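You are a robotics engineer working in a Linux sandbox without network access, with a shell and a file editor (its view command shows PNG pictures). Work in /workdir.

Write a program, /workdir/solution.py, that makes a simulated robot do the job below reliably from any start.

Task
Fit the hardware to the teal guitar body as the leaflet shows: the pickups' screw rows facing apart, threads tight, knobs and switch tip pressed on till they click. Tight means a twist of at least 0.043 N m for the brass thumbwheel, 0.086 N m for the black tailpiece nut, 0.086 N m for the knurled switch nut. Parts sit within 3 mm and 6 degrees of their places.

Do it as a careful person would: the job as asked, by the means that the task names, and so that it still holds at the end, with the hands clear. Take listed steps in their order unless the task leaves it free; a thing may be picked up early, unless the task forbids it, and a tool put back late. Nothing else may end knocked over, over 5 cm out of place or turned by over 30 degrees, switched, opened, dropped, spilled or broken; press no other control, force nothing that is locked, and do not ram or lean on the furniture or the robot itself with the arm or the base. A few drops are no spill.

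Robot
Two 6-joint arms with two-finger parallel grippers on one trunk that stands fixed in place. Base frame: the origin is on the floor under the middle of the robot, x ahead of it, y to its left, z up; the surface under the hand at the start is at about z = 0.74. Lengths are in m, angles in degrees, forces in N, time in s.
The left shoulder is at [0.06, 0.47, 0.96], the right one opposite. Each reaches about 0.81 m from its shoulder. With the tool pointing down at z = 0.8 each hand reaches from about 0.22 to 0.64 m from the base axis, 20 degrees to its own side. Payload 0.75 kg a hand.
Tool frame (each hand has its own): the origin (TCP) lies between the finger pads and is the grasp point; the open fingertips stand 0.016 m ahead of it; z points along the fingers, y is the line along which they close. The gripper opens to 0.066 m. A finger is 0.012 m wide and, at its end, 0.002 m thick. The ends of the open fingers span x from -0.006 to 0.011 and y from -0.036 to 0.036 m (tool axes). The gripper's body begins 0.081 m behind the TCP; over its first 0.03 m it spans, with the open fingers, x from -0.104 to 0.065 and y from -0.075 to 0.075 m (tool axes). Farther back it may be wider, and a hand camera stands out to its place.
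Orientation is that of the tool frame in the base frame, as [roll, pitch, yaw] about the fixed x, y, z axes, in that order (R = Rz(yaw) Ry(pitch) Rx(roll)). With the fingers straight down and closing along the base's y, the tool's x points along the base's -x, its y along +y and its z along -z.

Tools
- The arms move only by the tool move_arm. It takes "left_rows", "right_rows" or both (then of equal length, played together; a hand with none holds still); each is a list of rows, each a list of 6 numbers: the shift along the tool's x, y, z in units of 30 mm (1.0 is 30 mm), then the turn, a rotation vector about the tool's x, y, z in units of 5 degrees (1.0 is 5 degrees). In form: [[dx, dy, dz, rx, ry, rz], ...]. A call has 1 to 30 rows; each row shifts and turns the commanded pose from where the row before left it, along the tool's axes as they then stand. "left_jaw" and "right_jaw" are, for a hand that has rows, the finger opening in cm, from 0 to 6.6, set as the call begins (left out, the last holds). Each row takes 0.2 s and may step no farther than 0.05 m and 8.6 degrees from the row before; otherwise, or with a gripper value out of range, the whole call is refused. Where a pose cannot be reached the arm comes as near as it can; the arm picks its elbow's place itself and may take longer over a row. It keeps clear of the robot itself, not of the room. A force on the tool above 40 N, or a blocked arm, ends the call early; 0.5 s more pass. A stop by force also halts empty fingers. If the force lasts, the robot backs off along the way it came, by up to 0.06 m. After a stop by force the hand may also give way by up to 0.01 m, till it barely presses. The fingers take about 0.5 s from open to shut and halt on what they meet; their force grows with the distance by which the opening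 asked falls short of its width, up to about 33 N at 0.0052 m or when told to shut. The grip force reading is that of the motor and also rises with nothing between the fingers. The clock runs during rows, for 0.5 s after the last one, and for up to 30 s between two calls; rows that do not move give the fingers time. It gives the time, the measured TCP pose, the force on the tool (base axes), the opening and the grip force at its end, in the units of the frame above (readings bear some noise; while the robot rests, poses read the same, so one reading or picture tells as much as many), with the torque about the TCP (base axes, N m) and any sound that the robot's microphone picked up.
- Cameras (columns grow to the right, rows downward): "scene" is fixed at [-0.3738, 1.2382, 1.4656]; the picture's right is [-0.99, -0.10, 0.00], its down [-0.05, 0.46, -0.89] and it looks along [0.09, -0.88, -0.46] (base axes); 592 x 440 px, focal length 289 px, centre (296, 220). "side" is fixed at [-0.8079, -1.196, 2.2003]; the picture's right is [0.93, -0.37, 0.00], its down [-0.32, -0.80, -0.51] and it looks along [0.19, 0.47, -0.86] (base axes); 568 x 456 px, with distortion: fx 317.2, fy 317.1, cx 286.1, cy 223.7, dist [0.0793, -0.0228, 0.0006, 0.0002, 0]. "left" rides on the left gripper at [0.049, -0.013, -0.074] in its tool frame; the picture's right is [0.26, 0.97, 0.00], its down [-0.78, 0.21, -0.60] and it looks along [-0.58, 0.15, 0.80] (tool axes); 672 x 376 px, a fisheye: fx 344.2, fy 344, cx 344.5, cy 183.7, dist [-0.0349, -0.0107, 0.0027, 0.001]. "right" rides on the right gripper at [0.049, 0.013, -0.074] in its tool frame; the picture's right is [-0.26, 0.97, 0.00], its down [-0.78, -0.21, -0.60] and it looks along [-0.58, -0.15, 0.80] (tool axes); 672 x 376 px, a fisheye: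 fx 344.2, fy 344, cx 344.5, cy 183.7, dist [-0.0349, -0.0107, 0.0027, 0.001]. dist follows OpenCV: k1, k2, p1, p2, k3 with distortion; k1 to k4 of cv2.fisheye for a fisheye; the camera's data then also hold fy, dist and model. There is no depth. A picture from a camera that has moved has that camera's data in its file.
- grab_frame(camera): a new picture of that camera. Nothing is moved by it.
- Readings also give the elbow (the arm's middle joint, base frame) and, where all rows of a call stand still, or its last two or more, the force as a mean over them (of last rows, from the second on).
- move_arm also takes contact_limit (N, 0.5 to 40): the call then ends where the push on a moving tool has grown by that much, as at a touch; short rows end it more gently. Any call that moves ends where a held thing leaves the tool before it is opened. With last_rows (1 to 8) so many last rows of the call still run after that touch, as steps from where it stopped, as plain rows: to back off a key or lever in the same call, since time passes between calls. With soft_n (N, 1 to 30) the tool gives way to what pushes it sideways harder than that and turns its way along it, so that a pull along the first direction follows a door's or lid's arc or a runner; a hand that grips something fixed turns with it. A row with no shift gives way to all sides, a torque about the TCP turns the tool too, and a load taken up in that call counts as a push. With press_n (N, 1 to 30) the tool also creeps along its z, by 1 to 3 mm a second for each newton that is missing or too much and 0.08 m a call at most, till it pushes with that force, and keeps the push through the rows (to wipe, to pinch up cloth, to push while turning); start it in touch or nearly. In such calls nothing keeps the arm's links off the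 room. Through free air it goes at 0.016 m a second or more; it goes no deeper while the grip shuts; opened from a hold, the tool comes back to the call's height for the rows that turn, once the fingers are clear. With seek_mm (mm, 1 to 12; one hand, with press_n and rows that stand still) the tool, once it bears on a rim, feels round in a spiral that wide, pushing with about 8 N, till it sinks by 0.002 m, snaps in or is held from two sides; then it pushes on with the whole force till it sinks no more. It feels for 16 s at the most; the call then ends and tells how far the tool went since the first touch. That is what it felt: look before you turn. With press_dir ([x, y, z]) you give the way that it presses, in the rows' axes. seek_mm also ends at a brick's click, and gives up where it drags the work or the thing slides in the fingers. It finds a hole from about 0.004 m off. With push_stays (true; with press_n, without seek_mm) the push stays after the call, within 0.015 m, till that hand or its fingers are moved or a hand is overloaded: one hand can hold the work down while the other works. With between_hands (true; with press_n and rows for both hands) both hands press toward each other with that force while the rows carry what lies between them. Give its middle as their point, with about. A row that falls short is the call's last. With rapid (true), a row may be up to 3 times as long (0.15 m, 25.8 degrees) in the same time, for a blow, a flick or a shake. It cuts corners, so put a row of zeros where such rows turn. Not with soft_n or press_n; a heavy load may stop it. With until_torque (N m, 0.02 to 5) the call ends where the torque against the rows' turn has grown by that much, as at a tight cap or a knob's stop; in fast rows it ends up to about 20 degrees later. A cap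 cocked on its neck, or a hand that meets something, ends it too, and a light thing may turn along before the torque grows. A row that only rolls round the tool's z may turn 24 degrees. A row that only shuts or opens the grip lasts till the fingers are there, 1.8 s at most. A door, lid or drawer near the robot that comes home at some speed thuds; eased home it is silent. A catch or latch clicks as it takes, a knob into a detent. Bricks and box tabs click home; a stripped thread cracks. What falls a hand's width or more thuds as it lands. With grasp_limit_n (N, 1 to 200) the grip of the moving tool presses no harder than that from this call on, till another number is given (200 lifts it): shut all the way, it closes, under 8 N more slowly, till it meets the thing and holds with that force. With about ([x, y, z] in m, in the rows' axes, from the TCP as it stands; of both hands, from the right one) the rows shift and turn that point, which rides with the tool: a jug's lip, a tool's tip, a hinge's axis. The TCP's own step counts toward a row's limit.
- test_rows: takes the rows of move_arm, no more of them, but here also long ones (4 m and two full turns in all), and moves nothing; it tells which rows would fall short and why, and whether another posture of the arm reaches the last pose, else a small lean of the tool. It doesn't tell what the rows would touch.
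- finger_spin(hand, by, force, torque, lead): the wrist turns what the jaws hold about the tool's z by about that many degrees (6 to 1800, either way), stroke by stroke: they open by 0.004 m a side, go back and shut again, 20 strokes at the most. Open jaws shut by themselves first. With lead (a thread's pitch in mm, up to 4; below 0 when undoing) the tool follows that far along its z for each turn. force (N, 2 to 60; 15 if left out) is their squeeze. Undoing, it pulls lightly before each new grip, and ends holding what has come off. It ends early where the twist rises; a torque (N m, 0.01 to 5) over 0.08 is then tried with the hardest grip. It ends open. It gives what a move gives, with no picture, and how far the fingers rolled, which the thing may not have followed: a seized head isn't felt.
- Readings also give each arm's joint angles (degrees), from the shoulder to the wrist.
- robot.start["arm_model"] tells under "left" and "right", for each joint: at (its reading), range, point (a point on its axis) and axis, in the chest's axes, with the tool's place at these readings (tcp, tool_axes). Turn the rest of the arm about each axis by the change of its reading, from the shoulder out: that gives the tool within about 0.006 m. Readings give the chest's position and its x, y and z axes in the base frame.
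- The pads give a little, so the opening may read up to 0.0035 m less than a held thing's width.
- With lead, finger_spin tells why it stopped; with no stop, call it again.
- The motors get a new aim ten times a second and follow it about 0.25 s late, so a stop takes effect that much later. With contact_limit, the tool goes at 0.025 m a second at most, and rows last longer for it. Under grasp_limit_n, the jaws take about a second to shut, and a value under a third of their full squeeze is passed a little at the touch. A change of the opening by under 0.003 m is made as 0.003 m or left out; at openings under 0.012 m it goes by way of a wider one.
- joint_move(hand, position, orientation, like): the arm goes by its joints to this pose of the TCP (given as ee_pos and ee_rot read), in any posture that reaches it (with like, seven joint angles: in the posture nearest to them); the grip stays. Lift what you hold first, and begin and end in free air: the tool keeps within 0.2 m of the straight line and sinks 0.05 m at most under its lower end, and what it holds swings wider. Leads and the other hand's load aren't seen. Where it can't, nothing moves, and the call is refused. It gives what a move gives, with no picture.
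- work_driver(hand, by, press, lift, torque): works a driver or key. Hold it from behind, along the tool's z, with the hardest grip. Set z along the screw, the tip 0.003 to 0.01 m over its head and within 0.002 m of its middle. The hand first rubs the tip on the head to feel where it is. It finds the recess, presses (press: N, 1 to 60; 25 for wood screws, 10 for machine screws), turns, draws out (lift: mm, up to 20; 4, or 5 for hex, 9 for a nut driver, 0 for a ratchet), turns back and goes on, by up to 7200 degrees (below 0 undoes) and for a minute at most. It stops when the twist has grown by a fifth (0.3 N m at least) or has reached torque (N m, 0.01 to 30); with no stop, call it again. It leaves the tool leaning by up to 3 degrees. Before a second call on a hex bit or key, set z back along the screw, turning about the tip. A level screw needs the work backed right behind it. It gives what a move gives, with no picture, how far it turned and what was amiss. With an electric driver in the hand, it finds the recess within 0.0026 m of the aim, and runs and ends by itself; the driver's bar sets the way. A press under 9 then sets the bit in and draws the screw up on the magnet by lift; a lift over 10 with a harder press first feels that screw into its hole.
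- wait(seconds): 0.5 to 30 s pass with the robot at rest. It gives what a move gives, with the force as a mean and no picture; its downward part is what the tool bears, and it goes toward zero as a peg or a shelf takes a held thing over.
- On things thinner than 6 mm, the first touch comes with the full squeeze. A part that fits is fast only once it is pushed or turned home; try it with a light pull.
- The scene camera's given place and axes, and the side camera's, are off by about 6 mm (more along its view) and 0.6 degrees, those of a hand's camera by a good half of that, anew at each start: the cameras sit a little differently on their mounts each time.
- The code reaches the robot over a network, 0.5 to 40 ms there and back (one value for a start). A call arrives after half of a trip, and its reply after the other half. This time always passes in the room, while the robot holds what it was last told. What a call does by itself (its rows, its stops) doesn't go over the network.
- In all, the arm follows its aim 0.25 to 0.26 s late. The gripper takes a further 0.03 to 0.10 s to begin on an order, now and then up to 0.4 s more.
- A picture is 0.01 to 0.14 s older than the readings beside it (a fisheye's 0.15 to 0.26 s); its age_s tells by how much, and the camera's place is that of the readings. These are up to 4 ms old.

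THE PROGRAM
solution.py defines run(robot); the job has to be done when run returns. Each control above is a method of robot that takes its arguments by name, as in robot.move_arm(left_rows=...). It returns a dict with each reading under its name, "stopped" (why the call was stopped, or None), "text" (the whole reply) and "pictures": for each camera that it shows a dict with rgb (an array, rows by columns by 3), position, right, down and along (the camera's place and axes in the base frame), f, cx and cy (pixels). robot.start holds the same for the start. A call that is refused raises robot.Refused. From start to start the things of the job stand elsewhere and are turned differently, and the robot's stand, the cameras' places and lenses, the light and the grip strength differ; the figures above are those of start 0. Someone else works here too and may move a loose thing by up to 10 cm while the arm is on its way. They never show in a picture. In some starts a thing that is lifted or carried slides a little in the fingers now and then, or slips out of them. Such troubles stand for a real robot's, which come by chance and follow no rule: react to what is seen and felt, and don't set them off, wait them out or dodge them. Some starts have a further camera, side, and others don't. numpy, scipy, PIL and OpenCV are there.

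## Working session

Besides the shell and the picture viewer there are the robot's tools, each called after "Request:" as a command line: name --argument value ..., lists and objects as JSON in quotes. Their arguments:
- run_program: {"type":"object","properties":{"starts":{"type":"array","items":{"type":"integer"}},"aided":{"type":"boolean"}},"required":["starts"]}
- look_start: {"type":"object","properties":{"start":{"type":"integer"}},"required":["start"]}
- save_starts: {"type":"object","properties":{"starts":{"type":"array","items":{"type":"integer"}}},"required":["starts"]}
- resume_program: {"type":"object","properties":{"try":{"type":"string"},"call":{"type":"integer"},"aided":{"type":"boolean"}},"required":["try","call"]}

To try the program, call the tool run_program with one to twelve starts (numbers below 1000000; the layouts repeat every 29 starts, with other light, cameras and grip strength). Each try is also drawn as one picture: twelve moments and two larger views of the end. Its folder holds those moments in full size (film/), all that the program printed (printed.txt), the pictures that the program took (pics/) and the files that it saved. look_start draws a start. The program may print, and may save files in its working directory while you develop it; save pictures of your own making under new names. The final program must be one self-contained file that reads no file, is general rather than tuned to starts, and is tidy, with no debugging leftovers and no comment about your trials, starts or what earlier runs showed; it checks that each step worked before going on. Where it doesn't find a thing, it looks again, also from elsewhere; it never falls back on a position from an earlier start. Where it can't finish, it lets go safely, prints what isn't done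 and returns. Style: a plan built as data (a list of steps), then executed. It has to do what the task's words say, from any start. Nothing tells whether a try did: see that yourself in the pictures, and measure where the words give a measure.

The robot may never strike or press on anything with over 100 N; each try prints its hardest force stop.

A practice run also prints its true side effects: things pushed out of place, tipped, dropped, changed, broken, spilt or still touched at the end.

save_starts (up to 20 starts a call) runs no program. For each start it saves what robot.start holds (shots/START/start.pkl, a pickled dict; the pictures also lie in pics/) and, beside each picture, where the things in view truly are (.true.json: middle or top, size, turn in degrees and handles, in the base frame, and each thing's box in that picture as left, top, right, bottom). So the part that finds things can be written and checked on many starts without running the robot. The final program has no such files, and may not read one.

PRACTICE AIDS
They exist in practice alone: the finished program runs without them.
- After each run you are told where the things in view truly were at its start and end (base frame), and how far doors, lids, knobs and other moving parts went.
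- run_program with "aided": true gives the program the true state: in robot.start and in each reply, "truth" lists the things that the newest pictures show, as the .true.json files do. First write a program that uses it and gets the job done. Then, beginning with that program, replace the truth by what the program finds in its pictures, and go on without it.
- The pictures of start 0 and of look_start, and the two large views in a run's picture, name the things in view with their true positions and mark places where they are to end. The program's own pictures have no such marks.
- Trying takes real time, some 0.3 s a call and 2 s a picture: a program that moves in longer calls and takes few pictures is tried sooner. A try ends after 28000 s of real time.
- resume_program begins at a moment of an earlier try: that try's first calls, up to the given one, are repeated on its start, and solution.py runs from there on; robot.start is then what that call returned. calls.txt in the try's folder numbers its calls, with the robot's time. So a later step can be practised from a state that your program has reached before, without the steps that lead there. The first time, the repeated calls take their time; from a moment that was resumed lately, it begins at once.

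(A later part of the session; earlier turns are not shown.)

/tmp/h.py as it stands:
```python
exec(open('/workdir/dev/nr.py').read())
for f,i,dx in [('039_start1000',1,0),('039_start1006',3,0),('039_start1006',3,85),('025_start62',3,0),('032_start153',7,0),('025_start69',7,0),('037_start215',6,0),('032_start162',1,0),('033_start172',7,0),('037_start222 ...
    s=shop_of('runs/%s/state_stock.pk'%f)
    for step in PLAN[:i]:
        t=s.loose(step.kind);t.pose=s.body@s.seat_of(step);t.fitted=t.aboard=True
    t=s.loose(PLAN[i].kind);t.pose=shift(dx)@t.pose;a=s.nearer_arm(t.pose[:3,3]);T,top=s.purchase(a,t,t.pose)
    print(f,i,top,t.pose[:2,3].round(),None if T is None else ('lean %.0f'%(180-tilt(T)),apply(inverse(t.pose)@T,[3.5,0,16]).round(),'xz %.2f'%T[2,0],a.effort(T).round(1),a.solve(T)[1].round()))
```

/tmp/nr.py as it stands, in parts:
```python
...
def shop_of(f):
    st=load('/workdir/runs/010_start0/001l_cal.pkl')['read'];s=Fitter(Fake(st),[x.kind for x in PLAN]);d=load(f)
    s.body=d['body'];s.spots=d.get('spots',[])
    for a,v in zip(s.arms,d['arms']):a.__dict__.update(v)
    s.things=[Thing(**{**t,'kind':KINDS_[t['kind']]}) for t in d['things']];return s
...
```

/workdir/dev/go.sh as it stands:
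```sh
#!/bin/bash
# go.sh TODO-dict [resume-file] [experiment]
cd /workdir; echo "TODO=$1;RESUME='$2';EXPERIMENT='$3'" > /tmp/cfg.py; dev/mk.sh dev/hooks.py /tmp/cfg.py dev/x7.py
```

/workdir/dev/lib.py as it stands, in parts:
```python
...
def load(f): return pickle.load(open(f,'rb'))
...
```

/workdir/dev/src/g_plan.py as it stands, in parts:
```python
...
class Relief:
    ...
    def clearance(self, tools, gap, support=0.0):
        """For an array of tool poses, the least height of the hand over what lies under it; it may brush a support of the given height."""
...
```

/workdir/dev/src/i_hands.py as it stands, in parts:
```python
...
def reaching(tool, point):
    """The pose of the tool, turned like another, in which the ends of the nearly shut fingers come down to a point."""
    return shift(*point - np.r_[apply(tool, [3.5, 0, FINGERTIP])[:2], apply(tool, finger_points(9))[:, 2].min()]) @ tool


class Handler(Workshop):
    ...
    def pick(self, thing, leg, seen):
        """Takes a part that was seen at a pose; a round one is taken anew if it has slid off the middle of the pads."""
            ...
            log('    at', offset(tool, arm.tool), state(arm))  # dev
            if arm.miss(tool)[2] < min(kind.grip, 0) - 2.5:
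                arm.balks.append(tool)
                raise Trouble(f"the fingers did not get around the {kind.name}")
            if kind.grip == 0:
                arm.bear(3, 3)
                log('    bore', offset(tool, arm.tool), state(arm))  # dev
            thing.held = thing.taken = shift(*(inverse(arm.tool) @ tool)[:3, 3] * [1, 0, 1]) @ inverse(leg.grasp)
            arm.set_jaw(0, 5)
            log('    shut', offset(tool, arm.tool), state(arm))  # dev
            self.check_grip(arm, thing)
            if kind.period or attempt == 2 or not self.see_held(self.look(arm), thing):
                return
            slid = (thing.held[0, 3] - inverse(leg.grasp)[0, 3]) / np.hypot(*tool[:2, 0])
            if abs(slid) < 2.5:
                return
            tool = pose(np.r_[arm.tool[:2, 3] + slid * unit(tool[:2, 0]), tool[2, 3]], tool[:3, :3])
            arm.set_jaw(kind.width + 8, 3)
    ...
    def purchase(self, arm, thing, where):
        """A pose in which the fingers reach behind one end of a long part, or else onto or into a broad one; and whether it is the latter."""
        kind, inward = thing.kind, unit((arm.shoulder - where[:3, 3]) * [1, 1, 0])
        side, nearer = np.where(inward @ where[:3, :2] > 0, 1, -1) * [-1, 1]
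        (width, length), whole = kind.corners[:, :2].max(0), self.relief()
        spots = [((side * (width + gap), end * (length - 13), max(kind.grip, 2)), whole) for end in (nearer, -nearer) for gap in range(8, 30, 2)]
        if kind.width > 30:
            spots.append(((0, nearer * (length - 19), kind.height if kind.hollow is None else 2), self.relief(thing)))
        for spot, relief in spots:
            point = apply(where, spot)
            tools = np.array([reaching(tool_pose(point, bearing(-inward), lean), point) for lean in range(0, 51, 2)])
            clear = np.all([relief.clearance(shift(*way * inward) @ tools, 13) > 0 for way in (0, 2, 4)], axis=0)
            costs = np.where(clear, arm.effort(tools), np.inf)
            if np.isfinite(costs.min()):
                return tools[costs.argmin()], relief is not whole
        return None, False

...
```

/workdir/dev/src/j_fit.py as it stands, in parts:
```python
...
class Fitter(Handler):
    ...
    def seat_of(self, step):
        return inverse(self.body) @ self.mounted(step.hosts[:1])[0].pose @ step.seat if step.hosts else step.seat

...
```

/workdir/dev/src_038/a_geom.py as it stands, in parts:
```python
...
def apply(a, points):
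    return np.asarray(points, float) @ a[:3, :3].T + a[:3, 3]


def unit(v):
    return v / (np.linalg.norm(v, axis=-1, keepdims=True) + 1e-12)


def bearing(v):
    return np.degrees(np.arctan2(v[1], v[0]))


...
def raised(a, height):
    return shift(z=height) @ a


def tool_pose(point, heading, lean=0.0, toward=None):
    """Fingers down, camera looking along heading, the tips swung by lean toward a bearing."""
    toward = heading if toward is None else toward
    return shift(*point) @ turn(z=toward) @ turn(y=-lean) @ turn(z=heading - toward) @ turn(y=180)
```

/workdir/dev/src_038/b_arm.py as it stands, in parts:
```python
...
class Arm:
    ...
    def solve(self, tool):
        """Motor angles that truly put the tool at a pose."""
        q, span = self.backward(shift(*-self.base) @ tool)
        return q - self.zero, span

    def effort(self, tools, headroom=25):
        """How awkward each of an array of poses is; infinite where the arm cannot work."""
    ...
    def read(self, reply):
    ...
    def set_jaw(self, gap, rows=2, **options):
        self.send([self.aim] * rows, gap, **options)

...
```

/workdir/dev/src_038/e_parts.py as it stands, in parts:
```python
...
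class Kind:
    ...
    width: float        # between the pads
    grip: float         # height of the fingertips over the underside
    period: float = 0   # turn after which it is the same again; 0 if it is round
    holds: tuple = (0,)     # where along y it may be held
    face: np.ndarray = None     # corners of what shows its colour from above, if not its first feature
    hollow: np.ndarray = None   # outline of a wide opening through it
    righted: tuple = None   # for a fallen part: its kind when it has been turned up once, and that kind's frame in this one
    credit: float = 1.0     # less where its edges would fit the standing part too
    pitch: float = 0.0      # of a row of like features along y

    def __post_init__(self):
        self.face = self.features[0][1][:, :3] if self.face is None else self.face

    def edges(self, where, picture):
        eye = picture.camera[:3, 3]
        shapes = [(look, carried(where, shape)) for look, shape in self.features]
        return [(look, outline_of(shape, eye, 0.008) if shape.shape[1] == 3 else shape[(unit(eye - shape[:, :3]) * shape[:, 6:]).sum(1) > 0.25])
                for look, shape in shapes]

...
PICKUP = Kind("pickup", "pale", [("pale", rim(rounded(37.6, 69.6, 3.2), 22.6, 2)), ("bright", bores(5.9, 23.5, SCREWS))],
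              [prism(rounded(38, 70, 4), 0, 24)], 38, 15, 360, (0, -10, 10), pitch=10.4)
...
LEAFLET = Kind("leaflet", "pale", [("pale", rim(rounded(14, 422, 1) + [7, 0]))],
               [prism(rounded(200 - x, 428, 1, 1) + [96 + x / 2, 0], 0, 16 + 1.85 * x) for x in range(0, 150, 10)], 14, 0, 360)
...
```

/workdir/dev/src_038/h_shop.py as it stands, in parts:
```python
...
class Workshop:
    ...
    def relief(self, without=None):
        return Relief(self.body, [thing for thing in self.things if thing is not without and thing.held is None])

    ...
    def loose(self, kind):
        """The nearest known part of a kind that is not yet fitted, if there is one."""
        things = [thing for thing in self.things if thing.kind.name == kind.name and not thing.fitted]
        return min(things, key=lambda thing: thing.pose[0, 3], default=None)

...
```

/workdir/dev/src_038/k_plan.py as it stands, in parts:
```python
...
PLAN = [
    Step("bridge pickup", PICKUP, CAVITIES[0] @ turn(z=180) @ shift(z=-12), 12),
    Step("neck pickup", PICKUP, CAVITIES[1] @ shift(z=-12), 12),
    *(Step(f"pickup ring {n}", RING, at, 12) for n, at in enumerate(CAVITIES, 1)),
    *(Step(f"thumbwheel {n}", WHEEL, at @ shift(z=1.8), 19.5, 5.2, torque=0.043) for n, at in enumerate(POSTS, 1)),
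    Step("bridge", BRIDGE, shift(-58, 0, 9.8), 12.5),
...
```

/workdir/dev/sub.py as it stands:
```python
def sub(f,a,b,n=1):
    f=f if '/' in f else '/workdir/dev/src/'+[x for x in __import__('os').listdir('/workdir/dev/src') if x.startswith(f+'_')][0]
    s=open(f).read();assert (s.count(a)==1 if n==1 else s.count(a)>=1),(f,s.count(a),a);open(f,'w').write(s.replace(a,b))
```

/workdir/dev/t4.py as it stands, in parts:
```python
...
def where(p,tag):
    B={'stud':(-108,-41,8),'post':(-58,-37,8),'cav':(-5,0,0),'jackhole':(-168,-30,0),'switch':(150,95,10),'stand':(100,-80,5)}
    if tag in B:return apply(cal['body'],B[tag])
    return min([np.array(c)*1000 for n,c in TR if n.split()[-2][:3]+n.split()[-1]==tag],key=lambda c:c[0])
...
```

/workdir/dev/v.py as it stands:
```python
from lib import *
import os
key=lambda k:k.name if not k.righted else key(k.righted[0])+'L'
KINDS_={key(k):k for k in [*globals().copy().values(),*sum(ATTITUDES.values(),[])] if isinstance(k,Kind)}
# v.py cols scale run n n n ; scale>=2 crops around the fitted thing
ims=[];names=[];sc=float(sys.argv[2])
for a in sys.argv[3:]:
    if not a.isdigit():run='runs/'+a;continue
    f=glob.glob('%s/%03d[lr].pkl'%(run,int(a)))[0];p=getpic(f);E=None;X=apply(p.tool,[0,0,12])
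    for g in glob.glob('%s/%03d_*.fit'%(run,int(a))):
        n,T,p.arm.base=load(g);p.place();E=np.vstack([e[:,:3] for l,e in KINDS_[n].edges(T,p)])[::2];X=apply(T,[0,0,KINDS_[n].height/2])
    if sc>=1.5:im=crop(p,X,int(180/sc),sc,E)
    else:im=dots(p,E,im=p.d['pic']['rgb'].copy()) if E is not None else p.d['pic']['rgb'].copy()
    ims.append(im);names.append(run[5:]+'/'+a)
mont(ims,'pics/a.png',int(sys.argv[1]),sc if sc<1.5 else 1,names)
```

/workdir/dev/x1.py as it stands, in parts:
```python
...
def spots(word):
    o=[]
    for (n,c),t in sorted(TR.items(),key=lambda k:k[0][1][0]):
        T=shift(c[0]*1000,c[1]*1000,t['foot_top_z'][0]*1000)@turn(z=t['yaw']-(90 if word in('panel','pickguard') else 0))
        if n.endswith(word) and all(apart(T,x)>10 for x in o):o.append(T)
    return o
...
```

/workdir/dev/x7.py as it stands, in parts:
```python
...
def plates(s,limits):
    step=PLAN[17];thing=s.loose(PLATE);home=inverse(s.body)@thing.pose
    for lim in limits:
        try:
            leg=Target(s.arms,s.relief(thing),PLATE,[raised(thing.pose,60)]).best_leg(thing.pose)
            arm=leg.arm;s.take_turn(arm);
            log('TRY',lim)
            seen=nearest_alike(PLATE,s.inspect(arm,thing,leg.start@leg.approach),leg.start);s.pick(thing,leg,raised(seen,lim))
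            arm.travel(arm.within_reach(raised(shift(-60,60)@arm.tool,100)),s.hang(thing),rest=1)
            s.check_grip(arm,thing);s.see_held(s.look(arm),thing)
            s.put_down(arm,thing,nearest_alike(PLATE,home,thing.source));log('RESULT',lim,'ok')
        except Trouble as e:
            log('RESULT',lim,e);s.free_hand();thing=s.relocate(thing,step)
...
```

```bash
cd /workdir && cat > /tmp/h2.py <<'P'
exec(open('/workdir/dev/nr.py').read())
s=shop_of('runs/039_start1000/state_stock.pk');i=1
for step in PLAN[:i]:
    t=s.loose(step.kind);t.pose=s.body@s.seat_of(step);t.fitted=t.aboard=True
t=s.loose(PICKUP);arm=s.arms[0];where=t.pose;inward=unit((arm.shoulder - where[:3, 3]) * [1, 1, 0]);R=s.relief(t)
print(where,arm.zero,arm.base);print(s.loose(LEAFLET).pose)
for y in (-16,16):
  point=apply(where,[0,y,24])
  for lean in range(30,51,4):
    T=reaching(tool_pose(point,bearing(-inward),lean),point)
    print(y,lean,arm.solve(T),arm.effort(T),R.clearance(T[None],13))
st=load('/workdir/runs/010_start0/001l_cal.pkl')['read']
import pickle,glob
d=pickle.load(open(glob.glob('shots/*/start.pkl')[0],'rb'));print([j['range'] for j in d['arm_model']['left']['joints']] if 'joints' in d['arm_model']['left'] else d['arm_model']['left'])
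P
PYTHONPATH=dev:$PYTHONPATH python3 /tmp/h2.py; sed -n '/TRY/,$p' runs/041_start1026/log.txt | sed -E 's/  */ /g;s/\[ /[/g' | grep -v "body \[" | cut -c1-170 | sed -n 1,100p
```

```text
[[  0.91   0.42  -0.01 752.16]
 [ -0.42   0.91   0.01 329.54]
 [  0.01  -0.     1.   740.  ]
 [  0.     0.     0.     1.  ]] [ 0.04  0.25 -0.03 -1.68  1.4  -0.9 ] [ 0.15 -0.85  0.61]
[[  1.    -0.09   0.   673.  ]
 [  0.09   1.     0.    37.48]
 [  0.     0.     1.   740.  ]
 [  0.     0.     0.     1.  ]]
-16 30 (array([12.83, 69.51, 30.54,  0.76, 48.35,  2.7 ]), np.float64(597.2988289720777)) inf [-98.77]
-16 34 (array([12.86, 64.7 , 41.76,  0.41, 37.94,  3.06]), np.float64(584.5189077661395)) 3.842689342466721 [-77.41]
-16 38 (array([12.89, 61.74, 49.49, -0.09, 29.17,  3.58]), np.float64(572.4486123190654)) 3.749004555930524 [-56.73]
-16 42 (array([12.92, 59.74, 55.54, -0.93, 21.14,  4.42]), np.float64(561.193728617411)) 4.410457926063079 [-36.72]
-16 46 (array([12.95, 58.41, 60.47, -2.58, 13.56,  6.07]), np.float64(550.8602845457527)) inf [-17.39]
-16 50 (array([12.98, 57.62, 64.54, -7.21,  6.33, 10.71]), np.float64(541.5526044417539)) inf [1.25]
16 30 (array([ 9.86, 75.74, 17.97,  2.62, 54.7 , -0.98]), np.float64(604.8160636890649)) inf [-117.36]
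16 34 (array([ 9.83, 67.65, 35.78,  3.  , 40.97, -1.41]), np.float64(592.0367105892125)) 4.717505673873053 [-77.5]
16 38 (array([ 9.8 , 64.01, 44.88,  3.53, 31.53, -1.94]), np.float64(579.9653385404131)) 4.169991552821818 [26.45]
16 42 (array([ 9.76, 61.66, 51.6 ,  4.36, 23.17, -2.78]), np.float64(568.7070178400036)) 4.444535714384049 [26.45]
16 46 (array([ 9.73, 60.11, 56.94,  5.91, 15.4 , -4.33]), np.float64(558.3669782723587)) inf [26.45]
16 50 (array([ 9.7 , 59.16, 61.28,  9.77,  8.05, -8.2 ]), np.float64(549.0486960342503)) inf [26.45]
{'at': [55.92, 36.25, 0.0, 49.45, 0.02, 95.12, 55.81], 'range': [[-175.0, 175.0], [-104.0, 70.0], [0.0, 0.0], [2.0, 178.0], [-175.0, 175.0], [-105.0, 126.0], [-175.0, 175.0]], 'point': [[0.06, 0.47, -0.048], [0.06, 0.47, 0.0], [0.06, 0.47, 0.0], [0.1863, 0.2833, 0.2067], [0.298, 0.1181, 0.2218], [0.3539, 0.0355, 0.2293], [0.353, 0.0367, 0.1245]], 'axis': [[0.0, 0.0, -1.0], [0.8283, 0.5603, 0.0], [0.0, 0.0, 0.0], [0.8283, 0.5603, 0.0], [-0.5587, 0.826, -0.0751], [0.8283, 0.5603, -0.0003], [0.0082, -0.0115, 0.9999]], 'slides': [False, False, False, False, False, False, False], 'tcp': [0.3523, 0.0378, 0.0296], 'tool_axes': [[-1.0, 0.0012, 0.0074], [0.0013, 0.9999, 0.0115], [-0.0074, 0.0115, -0.9999]]}
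TRY 0
 inspect p188 switch plate [-2. 2.7 2.7 0. -0.2 -0. ] 102/103
 steer [-0.13 0.04 -1.16]
 steer [1.5 0.35 1.17]
 steer [1.69 0.44 1.17]
 steer [0.99 0.15 1.19]
 steer [0.58 0.33 1.09]
 steer [0.59 0.38 1.08]
 steer [0.59 0.38 1.08]
 at [-0.76 0.26 -1. -0.13 -0.01 0.29] t1072 #755 gap 50.2 ff 0 F [15. 4. 2.] 
 bore [-0.71 0.29 -0.69 -0.15 -0.21 0.27] t1073 #756 gap 49.9 ff 0 F [9. 1. 11.] 
 shut [-0.42 6.72 -0.5 -0.54 -0.23 0.26] t1075 #757 gap 31.9 ff 33 F [6. 4. 11.] 
 in hand p189 switch plate [0.5 -0.1 -1.7 -0.2 0.5 0. ] 59/85
 in hand p190 switch plate [2.7 -0.2 -0.9 -0. 0. 0. ] 36/87
 in hand p191 switch plate [3.1 -0.2 -1. -0.2 1.2 0. ] 67/87
 steer [3.38 0.78 3.84]
 steer [3.77 0.64 2.82]
 steer [3.57 0.55 3.12]
 put [0.1 3.53 2.64 -0.28 -0.13 -0.46] t1085 #766 gap 30.4 ff 33 F [33. 7. -4.] 
RESULT 0 ok
TRY 1.5
 inspect p192 switch plate [0.3 2.7 0.8 -16.3 3.4 -0.3] 87/103
 #771 >> right hand out of reach, approached as far as the arm can: row 6 (row 6: joint 2 at its end (1 is at the shoulder); short by 0.006 m and 2.0 degrees) | stopped i
 #773 >> stopped in row 5 (right hand): the force on the tool passed its limit at 40 N (the readings are from after the stop); the commanded pose is now the measured one
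 #775 >> stopped in row 9 (right hand): the force on the tool passed its limit at 40 N (the readings are from after the stop); the commanded pose is now the measured one
 at [1.94 4.8 -45.43 0.74 -8.82 -1.11] t1099 #776 gap 49.9 ff 0 F [12. 2. 3.] 
RESULT 1.5 the fingers did not get around the switch plate
 spot switch plate 0.81 0.04
TRY 0
 inspect p194 switch plate [0.3 0.6 0.6 0.1 -0.1 0. ] 88/103
 steer [-0.2 0.16 0.2 ]
 at [0.15 0.2 -0.21 -0.07 0.43 0.1 ] t1109 #784 gap 49.9 ff 0 F [-22. -4. 4.] 
 bore [0.66 0.09 2.43 -0.02 0.49 0.5 ] t1110 #785 gap 49.9 ff 0 F [-1. 0. 6.] 
 shut [1.4 0.28 3.93 -0.08 0.74 0.02] t1112 #786 gap 30.4 ff 33 F [2. 1. 7.] 
 in hand p195 switch plate [-2.8 -0.3 -0.6 -0.2 -3.6 0. ] 36/79
 steer [-1.19 -0.66 -3.79]
 steer [-0.96 -0.48 -1.5 ]
 steer [1.5 0.38 2.04]
 steer [0.89 0.18 0.46]
 at [-0.95 0.05 -0.36 0.09 2.39 0.57] t1117 #792 gap 41.5 ff 0 F [13. 2. 2.] 
 bore [2.86 -0.26 4.04 0.09 3.09 0.61] t1118 #793 gap 41.2 ff 0 F [16. 2. 11.] 
 shut [3.21 -3.55 4.3 0.29 3.1 0.6 ] t1120 #794 gap 30.4 ff 33 F [-10. -2. 8.] 
 in hand p196 switch plate [4.1 -0.2 0.1 0.2 -3. -0. ] 37/84
 in hand p197 switch plate [4.2 -0.2 -0.2 0.1 -3.2 -0. ] 30/84
 in hand p198 switch plate [3.4 -0.1 -0.4 0.1 -7.4 -0. ] 32/84
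 steer [3.55 1.8 2.35]
 steer [3.52 1.61 2.32]
 steer [2.31 0.25 3.76]
 put [0.06 2.63 3.17 1.21 0.28 -0.42] t1131 #803 gap 30.4 ff 33 F [23. 6. -3.] 
RESULT 0 ok
TRY 1.5
 inspect p199 switch plate [-0.9 0.8 1.2 -18.6 3.8 -0.3] 88/103
 #808 >> right hand out of reach, approached as far as the arm can: row 7 (row 7: joint 2 at its end (1 is at the shoulder); short by 0.007 m and 2.0 degrees) | stopped i
 steer [-5.66 -0.79 -6.54]
 #811 >> right hand out of reach, approached as far as the arm can: row 2 (row 2: joint 2 at its end (1 is at the shoulder); short by 0.006 m and 0.0 degrees) | stopped i
 steer [-2.02 -0.85 0.41]
 steer [-1.11 0.18 0.77]
 steer [3.07 1.27 5.55]
 steer [1.5 0.66 0.31]
 steer [-1.32 0.08 0.45]
 steer [-0.42 0. 0.43]
 at [0.5 0.09 -0.32 0.85 -9.72 -1.28] t1151 #818 gap 50.2 ff 0 F [28. 5. 2.] 
 bore [0.68 0.03 -0.03 0.64 -9.8 -1.32] t1152 #819 gap 49.9 ff 0 F [-23. -3. 10.] 
 shut [-0.1 8.26 -0.42 0.42 -9.96 -1.96] t1154 #820 gap 0.0 ff 26 F [0. 4. 10.] 
RESULT 1.5 the switch plate is not in the fingers
 spot switch plate 0.94 0.05
TRY 0
 inspect p201 switch plate [0.4 0.9 -0.9 -0.1 0. -0. ] 103/103
 steer [0.03 -0.07 -0.03]
 at [-0. -0.07 0.03 0.2 0.51 0.26] t1167 #829 gap 49.9 ff 0 F [-26. -5. 4.] 
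 bore [-0.33 -0.1 0.59 0.15 0.2 0.42] t1168 #830 gap 49.9 ff 0 F [-3. -0. 12.] 
 shut [-0.68 3.53 -0.58 0.09 0.09 0.23] t1170 #831 gap 0.0 ff 26 F [16. 4. 14.] 
RESULT 0 the switch plate is not in the fingers
 #833 >> right hand out of reach, approached as far as the arm can: row 1 (row 1: the arm can't take that pose from this posture; short by 0.0 m and 3.0 degrees)
 spot switch plate 0.93 0.05
TRY 1.5
 inspect p203 switch plate [0.2 0.5 -1. 0. 0.1 0. ] 103/103
 steer [0.61 0.39 0.57]
 at [-0.77 0.29 -0.42 -0.09 -0.2 0.46] t1184 #840 gap 49.9 ff 0 F [-29. -4. 3.] 
 bore [0.35 0.11 2.26 -0.04 0.21 0.19] t1185 #841 gap 49.9 ff 0 F [-9. -0. 10.] 
 shut [0.02 -0.01 0.68 0.04 0.21 0.11] t1187 #842 gap 0.0 ff 23 F [-4. -1. 10.] 
RESULT 1.5 the switch plate is not in the fingers
 spot switch plate 0.96 0.05
END fails [6] t1197
```

```bash
cd /workdir && PYTHONPATH=dev:$PYTHONPATH python3 dev/v.py 3 0.8 041_start1026 188 192 199 200 201 202 203 204 2>&1 | tail -3; ls runs/041_start1026/*.pkl | tail -3; grep -E "^#(829|83[0-2]|84[0-3]) " runs/041_start1026/trace.txt | sed -E 's/  */ /g;s/\[ /[/g' | cut -c1-420
```

```text
runs/041_start1026/202r.pkl
runs/041_start1026/203r.pkl
runs/041_start1026/204r.pkl
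#829 r 2 None {} from [9.88 57.86 52.71 2.92 48.87 -1.42] to [9.88 59.29 51.14 2.92 49.01 -1.41] q [9.73 59.87 51.69 2.87 49.29 -1.22] felt [9.85 59.71 50.89 2.84 49.46 -1.23] new [9.88 59.41 50.94 2.89 49.17 -1.39] xyz [678.7 -366.18 756.85] F [-26. -5. 4.]
#830 r 3 None {} from [9.88 59.41 50.94 2.89 49.17 -1.39] to [9.73 60.43 52.12 2.87 49.43 -1.22] q [9.72 59.79 51.93 2.91 48.78 -1.07] felt [9.66 62.18 52.65 2.82 48.91 -1.05] new [9.72 60.7 52.38 2.85 49.25 -1.21] xyz [679.18 -366.13 756.42] F [-3. -0. 12.]
#831 r 5 0 {} from [9.72 60.7 52.38 2.85 49.25 -1.21] to [9.72 60.7 52.38 2.85 49.25 -1.21] q [10.09 59.59 52.14 2.87 48.72 -0.88] felt [9.87 62.12 53.26 2.84 48.27 -0.91] new [9.9 59.59 52.74 2.85 48.67 -1.07] xyz [678.56 -362.55 757.63] F [16. 4. 14.]
#840 r 2 None {} from [9.58 60.94 45.2 3.4 58.95 -1.57] to [9.23 62.35 43.67 3.5 59.1 -1.95] q [9.39 62.89 44.22 3.4 59. -1.44] felt [9.28 62.58 43.46 3.39 59.17 -1.48] new [9.24 62.42 43.49 3.47 59.13 -1.62] xyz [673.85 -369.54 758.45] F [-29. -4. 3.]
#841 r 3 None {} from [9.24 62.42 43.49 3.47 59.13 -1.62] to [9.39 63.43 44.63 3.39 59.11 -1.44] q [9.39 63.46 43.57 3.37 59.59 -1.66] felt [9.14 64.98 43.85 3.45 59.52 -1.64] new [9.36 63.66 44.24 3.41 59.25 -1.46] xyz [673.34 -369.8 755.6 ] F [-9. -0. 10.]
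#842 r 5 0 {} from [9.36 63.66 44.24 3.41 59.25 -1.46] to [9.36 63.66 44.24 3.41 59.25 -1.46] q [9.4 63.28 43.58 3.22 59.71 -1.67] felt [9.38 65.21 44.1 3.3 59.59 -1.64] new [9.36 63.18 43.88 3.38 59.5 -1.49] xyz [673.36 -369.93 757.21] F [-4. -1. 10.]
```

View /workdir/pics/a.png

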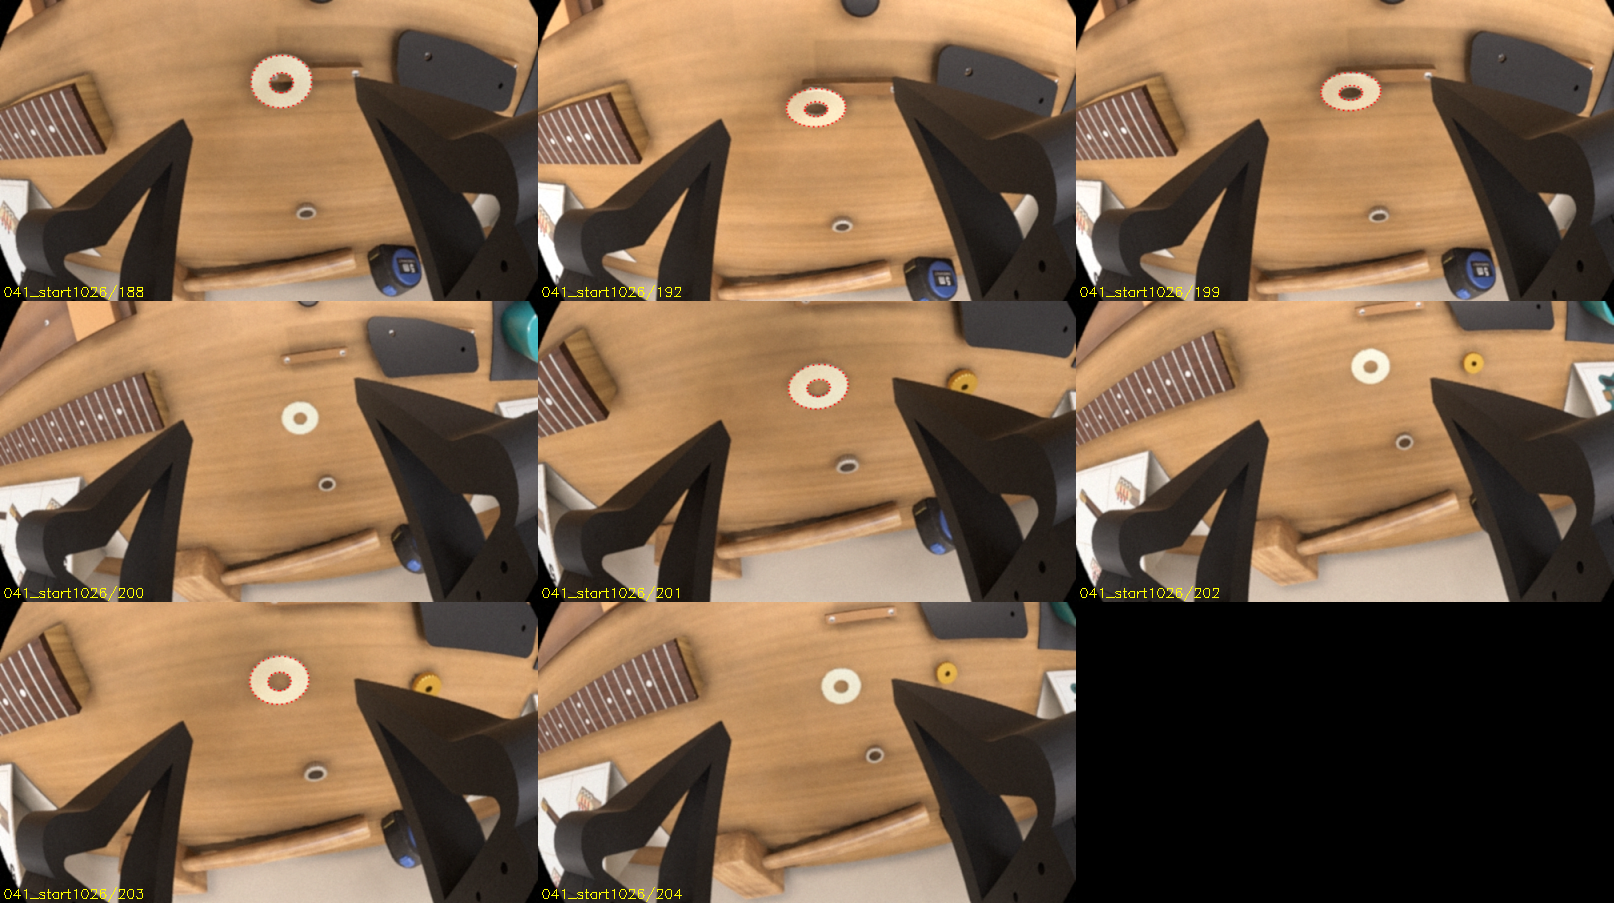

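```bash
cd /workdir && PYTHONPATH=dev:$PYTHONPATH python3 - <<'P'
from sub import sub
sub('i','''            spots.append(((0, nearer * (length - 19), kind.height if kind.hollow is None else 2), self.relief(thing)))
''','''            around, level = self.relief(thing), kind.height if kind.hollow is None else 2
            spots += [((0, end * (length - 19), level), around) for end in (nearer, 0, -nearer)]
''')
sub('i','''            arm.set_jaw(0, 5)
''','''            arm.set_jaw(0, 5 + 3 * (kind.squeeze < 200), grasp_limit_n=kind.squeeze)
''')
sub('e','''    pitch: float = 0.0      # of a row of like features along y
''','''    pitch: float = 0.0      # of a row of like features along y
    squeeze: float = 200.0  # the most that the fingers may press, N
''')
s=open('/workdir/dev/x7.py').read()
s=s.replace("s.pick(thing,leg,raised(seen,lim))","PLATE.squeeze=lim;s.pick(thing,leg,seen)")
open('/workdir/dev/x7.py','w').write(s)
P
PYTHONPATH=dev:$PYTHONPATH python3 /tmp/h.py | head -4; dev/go.sh "{1000:[0,1],206:[[200,12]*8],226:[[200,12]*8]}"
```

```text
039_start1000 1 True [752. 330.] ('lean 38', array([ 0., 16., 27.]), 'xz -0.62', np.float64(4.2), np.float64(580.0))
039_start1006 3 False [721. 336.] ('lean 38', array([39., 28.,  5.]), 'xz -0.62', np.float64(4.2), np.float64(581.0))
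039_start1006 3 False [806. 336.] None
025_start62 3 True [669. 289.] ('lean 22', array([-0., 22.,  4.]), 'xz -0.37', np.float64(1.2), np.float64(540.0))
```

Request:
run_program --starts '[1000,206,226]'

```text
start 1000: the program ran to its end; ended at 356 s after 193 calls; force stops 0; side effects: none; picture: runs/042_start1000/film.png
truly, at the start (base frame, m): teal guitar body middle [0.426, 0.047, 0.776], turned -98.0 degrees; covered pickup middle [0.342, 0.411, 0.752], turned -99.0 degrees; cream pickup ring middle [0.427, 0.314, 0.744], turned -89.0 degrees; covered pickup middle [0.755, 0.324, 0.752], turned -25.0 degrees; cream pickup ring middle [0.504, 0.402, 0.744], turned -108.0 degrees; six-saddle bridge middle [0.313, 0.332, 0.747], turned -60.0 degrees; chrome tailpiece middle [0.623, 0.387, 0.747], turned 125.0 degrees; cream control panel middle [0.338, -0.318, 0.756], turned -90.0 degrees; output jack middle [0.283, -0.447, 0.753], turned 121.0 degrees; round switch plate middle [0.685, -0.346, 0.741], turned -57.0 degrees; black pickguard middle [0.573, -0.277, 0.749], turned -90.0 degrees; brass thumbwheel middle [0.263, -0.25, 0.744], turned -95.0 degrees; black tailpiece nut middle [0.485, -0.388, 0.747], turned 21.0 degrees; brass thumbwheel middle [0.392, -0.359, 0.744], turned 171.0 degrees; black tailpiece nut middle [0.333, -0.504, 0.747], turned 154.0 degrees; chrome dome knob middle [0.424, -0.458, 0.75], turned -42.0 degrees
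truly, at the end (base frame, m): teal guitar body middle [0.426, 0.047, 0.776], turned -98.0 degrees; covered pickup middle [0.427, 0.056, 0.787], turned 83.0 degrees; cream pickup ring middle [0.427, 0.314, 0.744], turned -89.0 degrees; covered pickup middle [0.416, -0.037, 0.787], turned -98.0 degrees; cream pickup ring middle [0.504, 0.402, 0.744], turned -108.0 degrees; six-saddle bridge middle [0.313, 0.332, 0.747], turned -60.0 degrees; chrome tailpiece middle [0.667, 0.413, 0.747], turned 125.0 degrees; cream control panel middle [0.338, -0.318, 0.756], turned -90.0 degrees; output jack middle [0.283, -0.447, 0.753], turned 121.0 degrees; round switch plate middle [0.685, -0.346, 0.741], turned -57.0 degrees; black pickguard middle [0.573, -0.277, 0.749], turned -90.0 degrees; brass thumbwheel middle [0.263, -0.25, 0.744], turned -95.0 degrees; black tailpiece nut middle [0.485, -0.388, 0.747], turned 21.0 degrees; brass thumbwheel middle [0.392, -0.359, 0.744], turned 171.0 degrees; black tailpiece nut middle [0.333, -0.504, 0.747], turned 154.0 degrees; chrome dome knob middle [0.424, -0.458, 0.75], turned -42.0 degrees

start 206: the program ran to its end; ended at 495 s after 343 calls; force stops 0; side effects: none; picture: runs/042_start206/film.png
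truly, at the start (base frame, m): teal guitar body middle [0.447, 0.027, 0.776], turned -90.0 degrees; covered pickup middle [0.386, 0.292, 0.752], turned 0.0 degrees; cream pickup ring middle [0.701, 0.335, 0.744], turned -156.0 degrees; covered pickup middle [0.321, 0.406, 0.752], turned 45.0 degrees; cream pickup ring middle [0.446, 0.409, 0.744], turned -107.0 degrees; six-saddle bridge middle [0.585, 0.395, 0.747], turned 35.0 degrees; chrome tailpiece middle [0.491, 0.304, 0.747], turned 174.0 degrees; cream control panel middle [0.295, -0.289, 0.756], turned -99.0 degrees; output jack middle [0.469, -0.342, 0.753], turned -80.0 degrees; round switch plate middle [0.527, -0.369, 0.741], turned -82.0 degrees; black pickguard middle [0.597, -0.283, 0.749], turned -93.0 degrees; brass thumbwheel middle [0.319, -0.466, 0.744], turned -82.0 degrees; black tailpiece nut middle [0.364, -0.225, 0.747], turned -160.0 degrees; brass thumbwheel middle [0.682, -0.246, 0.744], turned 68.0 degrees; black tailpiece nut middle [0.309, -0.399, 0.747], turned -165.0 degrees; chrome dome knob middle [0.729, -0.319, 0.75], turned -93.0 degrees
truly, at the end (base frame, m):

start 226: the program crashed; ended at 388 s after 251 calls; force stops 0; side effects: none; picture: runs/042_start226/film.png
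truly, at the start (base frame, m): teal guitar body middle [0.497, -0.023, 0.776], turned -90.0 degrees; covered pickup middle [0.39, 0.274, 0.752], turned -93.0 degrees; cream pickup ring middle [0.492, 0.275, 0.744], turned -90.0 degrees; covered pickup middle [0.378, 0.357, 0.752], turned 157.0 degrees; cream pickup ring middle [0.512, 0.371, 0.744], turned 176.0 degrees; six-saddle bridge middle [0.618, 0.294, 0.747], turned 102.0 degrees; chrome tailpiece middle [0.746, 0.304, 0.747], turned 83.0 degrees; cream control panel middle [0.404, -0.367, 0.756], turned -129.0 degrees; output jack middle [0.307, -0.347, 0.753], turned -102.0 degrees; round switch plate middle [0.679, -0.448, 0.741], turned -79.0 degrees; black pickguard middle [0.623, -0.327, 0.749], turned -90.0 degrees; brass thumbwheel middle [0.359, -0.517, 0.744], turned -59.0 degrees; black tailpiece nut middle [0.732, -0.288, 0.747], turned -55.0 degrees; brass thumbwheel middle [0.568, -0.534, 0.744], turned -23.0 degrees; black tailpiece nut middle [0.61, -0.5, 0.747], turned -45.0 degrees; chrome dome knob middle [0.527, -0.361, 0.75], turned -80.0 degrees
truly, at the end (base frame, m): teal guitar body middle [0.497, -0.023, 0.776], turned -90.0 degrees; covered pickup middle [0.39, 0.274, 0.752], turned -93.0 degrees; cream pickup ring middle [0.492, 0.275, 0.744], turned -90.0 degrees; covered pickup middle [0.378, 0.357, 0.752], turned 157.0 degrees; cream pickup ring middle [0.512, 0.371, 0.744], turned 176.0 degrees; six-saddle bridge middle [0.618, 0.294, 0.747], turned 102.0 degrees; chrome tailpiece middle [0.746, 0.304, 0.747], turned 83.0 degrees; cream control panel middle [0.404, -0.367, 0.756], turned -129.0 degrees; output jack middle [0.307, -0.347, 0.753], turned -102.0 degrees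; round switch plate middle [0.778, -0.35, 0.741], turned -64.0 degrees; black pickguard middle [0.623, -0.327, 0.749], turned -90.0 degrees; black tailpiece nut middle [0.732, -0.288, 0.747], turned -55.0 degrees; brass thumbwheel middle [0.568, -0.534, 0.744], turned -23.0 degrees; black tailpiece nut middle [0.61, -0.5, 0.747], turned -45.0 degrees; chrome dome knob middle [0.737, -0.477, 0.75], turned 124.0 degrees; knurled switch nut middle [0.722, -0.238, 0.743], turned 35.0 degrees
Traceback (most recent call last):
  File "solution.py", line 2183, in run
    if isinstance(i,list):plates(s,i);continue
                          ~~~~~~^^^^^
  File "solution.py", line 2168, in plates
    arm=leg.arm;s.take_turn(arm);
                ~~~~~~~~~~~^^^^^
  File "solution.py", line 1246, in take_turn
    self.arms[1 - self.arms.index(arm)].park()
                  ~~~~~~~~~~~~~~~^^^^^
ValueError: None is not in list
```

```bash
cd /workdir; for n in 1000 206 226; do echo == $n; grep -E "^STEP|leg |swing|swung|drag|TROUBLE|FAILED|BUG" runs/042_start$n/log.txt | sed -E 's/  */ /g;s/\[ /[/g' | cut -c1-120;  grep -E "TRY|RESULT| at \[|bore| shut|in hand" runs/042_start$n/log.txt | sed -n '/TRY/,$p' | sed -E 's/  */ /g;s/\[ /[/g;s/ t[0-9]+ #[0-9]+//;s/switch plate//;s/ F \[.*//' | awk '/TRY/{printf "\n";next} / at /{printf "at %s ",$4;next} /bore/{printf "bore %s %s %s ",$2,$3,$4;next} /shut/{printf "y%s z%s g%s | ",$3,$4,$(NF-2);next} /in hand/{printf "(%s %s) ",$4,$6;next} {printf "%s",$0}'; echo; done
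```

```text
== 1000
STEP 0 bridge pickup t112
 leg left last cost 0.7 lean 0 t112 #73 gap 66.1 ff 0 F [-28. 11. -3.] 
STEP 1 neck pickup t168
 swing in True [751.62 327.34 738.73] -25.805280302900577 lean 44 [0.1 15.97 27.33]
 drag from [1.09 -0.54 -0.23] t185 #100 gap 8.0 ff 0 F [-1. -1. 8.] 
 drag to [-49.85 7.54 0.3 ] t189 #101 gap 8.0 ff 0 F [19. -0. 8.] 
 swung [703.15 336.8 740. ] -14.61523162315838
 swing in False [705.56 335.86 737.67] -14.677170181887716 lean 34 [35.03 22. 17.68]
 swung [653.72 340.18 740. ] 13.951076192927964
 leg left relay cost 6.2 lean 12 t284 #153 gap 65.8 ff 0 F [-4. 2. -7.] 
 leg right last cost 0.9 lean 6 t99 #167 gap 66.1 ff 0 F [10. 3. -2.] 

== 206

at 0.17 bore [-0.33 0.31 0.27 y3.4 z0.36 g32.5 | ([-0.5 -0.4) ([-0.4 -0.5) ([-0.4 -0.3) RESULT 200 ok
at 0.1 bore [0.64 0.76 0.2 y6.66 z0.39 g32.9 | ([0. -0.1) ([0.1 -0.3) ([0.2 -0.3) RESULT 12 ok
at 0.01 bore [-0.09 -0.42 0.33 y1.04 z0.52 g32.5 | ([-1.7 -0.3) ([-1.5 -0.3) ([-1.5 -0.3) RESULT 200 ok
at 0.21 bore [-1.01 0.21 0.43 y5.31 z0.42 g33.3 | ([-0.4 -0.2) ([-0.2 -0.4) ([-0.3 -0.1) RESULT 12 ok
at -0.4 bore [0.65 0.39 -0.09 y1.16 z0.11 g32.5 | ([-0.9 -0.5) ([-0.8 -0.4) ([-0.8 -0.4) RESULT 200 ok
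at 0.11 bore [0.46 -0.14 0.61 y4.14 z0.8 g32.9 | ([-1. 0.1) ([-0.8 -0.1) ([-0.8 -0.) RESULT 12 ok
at -0.59 bore [-0.32 0.04 -0.3 y3.06 z-0.31 g32.2 | ([-0.3 -0.8) ([-0.2 -0.9) ([-0.2 -0.6) RESULT 200 ok
at 0.4 bore [1.18 -0.13 0.7 y3.92 z0.89 g32.5 | ([-0.8 -0.1) ([-3. -0.4) ([-3.1 -0.) RESULT 12 ok
at -0.3 bore [0.81 -0.13 0.01 y1.57 z0.21 g30.4 | ([-0.9 -0.7) ([-0.8 -0.9) ([-1. -0.6) RESULT 200 ok
at -0.19 bore [-2.5 -0.3 0.03 y4.58 z0.32 g30.8 | ([-0.3 -0.6) ([-0.3 -0.5) ([-0.4 -0.1) RESULT 12 ok
at -0.1 bore [-0.37 0.13 0. y1.74 z-0. g30.1 | ([-0.4 -0.6) ([-0.4 -0.7) ([-0.4 -0.4) RESULT 200 ok
at -0.56 bore [-1.16 0.14 -0.25 y2.21 z0.05 g31.1 | ([0. -0.6) ([0. -0.6) ([0.1 -0.5) RESULT 12 ok
at 0.1 bore [0.07 -0.07 0.7 y4.06 z1.09 g30.4 | ([-1.3 -0.4) ([-1.2 -0.2) ([-1.1 -0.5) RESULT 200 ok
at -0.43 bore [0.12 -0.7 0.68 y4.03 z0.66 g31.1 | ([-0.2 -0.3) ([-0.1 -0.3) ([-0.1 -0.3) RESULT 12 ok
at -0.68 bore [0.75 -0.26 0.12 y4.68 z0.31 g30.4 | ([-0.9 -0.3) ([-0.8 -0.2) RESULT 200 the right arm was stopped on its way: stopped in row 5 (right hand): the held thing left the tool; the commanded pose is now the measured one
at -0.48 bore [-0.51 0.11 0.13 y0.32 z0.22 g31.5 | ([-0.3 -0.5) ([-1.9 -0.5) ([-2. -0.5) RESULT 12 ok
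== 226

at -0.25 bore [-1.75 0.04 1.11 y3.34 z0.97 g30.4 | ([-3.2 -0.3) ([-3.5 -0.3) ([-3.3 0.2) RESULT 200 ok
at 0.2 bore [0.09 -0.54 0.86 y5.74 z0.91 g30.7 | ([-0. -0.1) ([-0.4 -0.) ([-0.1 0.5) RESULT 12 ok
at 0.28 bore [0.69 -0.59 0.65 y4.82 z0.44 g30.4 | ([-0. -0.2) ([-0.2 -0.3) ([-0.1 0.1) RESULT 200 ok
at -0.24 bore [-1.02 0.25 0.73 y6.6 z0.98 g30.7 | ([0. -0.3) ([-0.3 -0.3) ([-0. 0.) RESULT 12 ok
at 0.18 bore [-0.08 -0.12 0.72 y2.5 z0.68 g30.4 | ([0.2 -0.4) ([-0.1 -0.5) ([0.2 0.1) RESULT 200 ok
at 0.26 bore [0.11 0.02 0.59 y6.29 z0.76 g30.7 | ([-0.1 -0.1) ([-0.5 -0.1) ([-0.2 0.2) RESULT 12 ok
at -0.39 bore [-0.49 -0.34 0.97 y0.03 z0.91 g30.4 | ([0.1 -0.1) ([-0.1 -0.2) RESULT 200 the right arm was stopped on its way: stopped in row 9 (right hand): the held thing left the tool; the commanded pose is now the measured one
at 0.39 bore [-0.73 0.16 0.97 y5.73 z1.01 g30.7 | ([-0.2 -0.) ([-0.4 -0.4) ([-0.3 0.2) RESULT 12 ok
at -0.22 bore [-0.47 -0.47 0.16 y1.82 z0.12 g30.4 | ([-0.9 -0.4) ([-1.2 -0.5) ([-1. -0.) RESULT 200 ok
at -0.16 bore [-0.35 0.21 0.39 y6.14 z0.07 g30.7 | ([-1. -0.1) ([-1. -0.5) RESULT 12 the right arm was stopped on its way: stopped in row 12 (right hand): the held thing left the tool; the commanded pose is now the measured one
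RESULT 200 the  is not where it was
```

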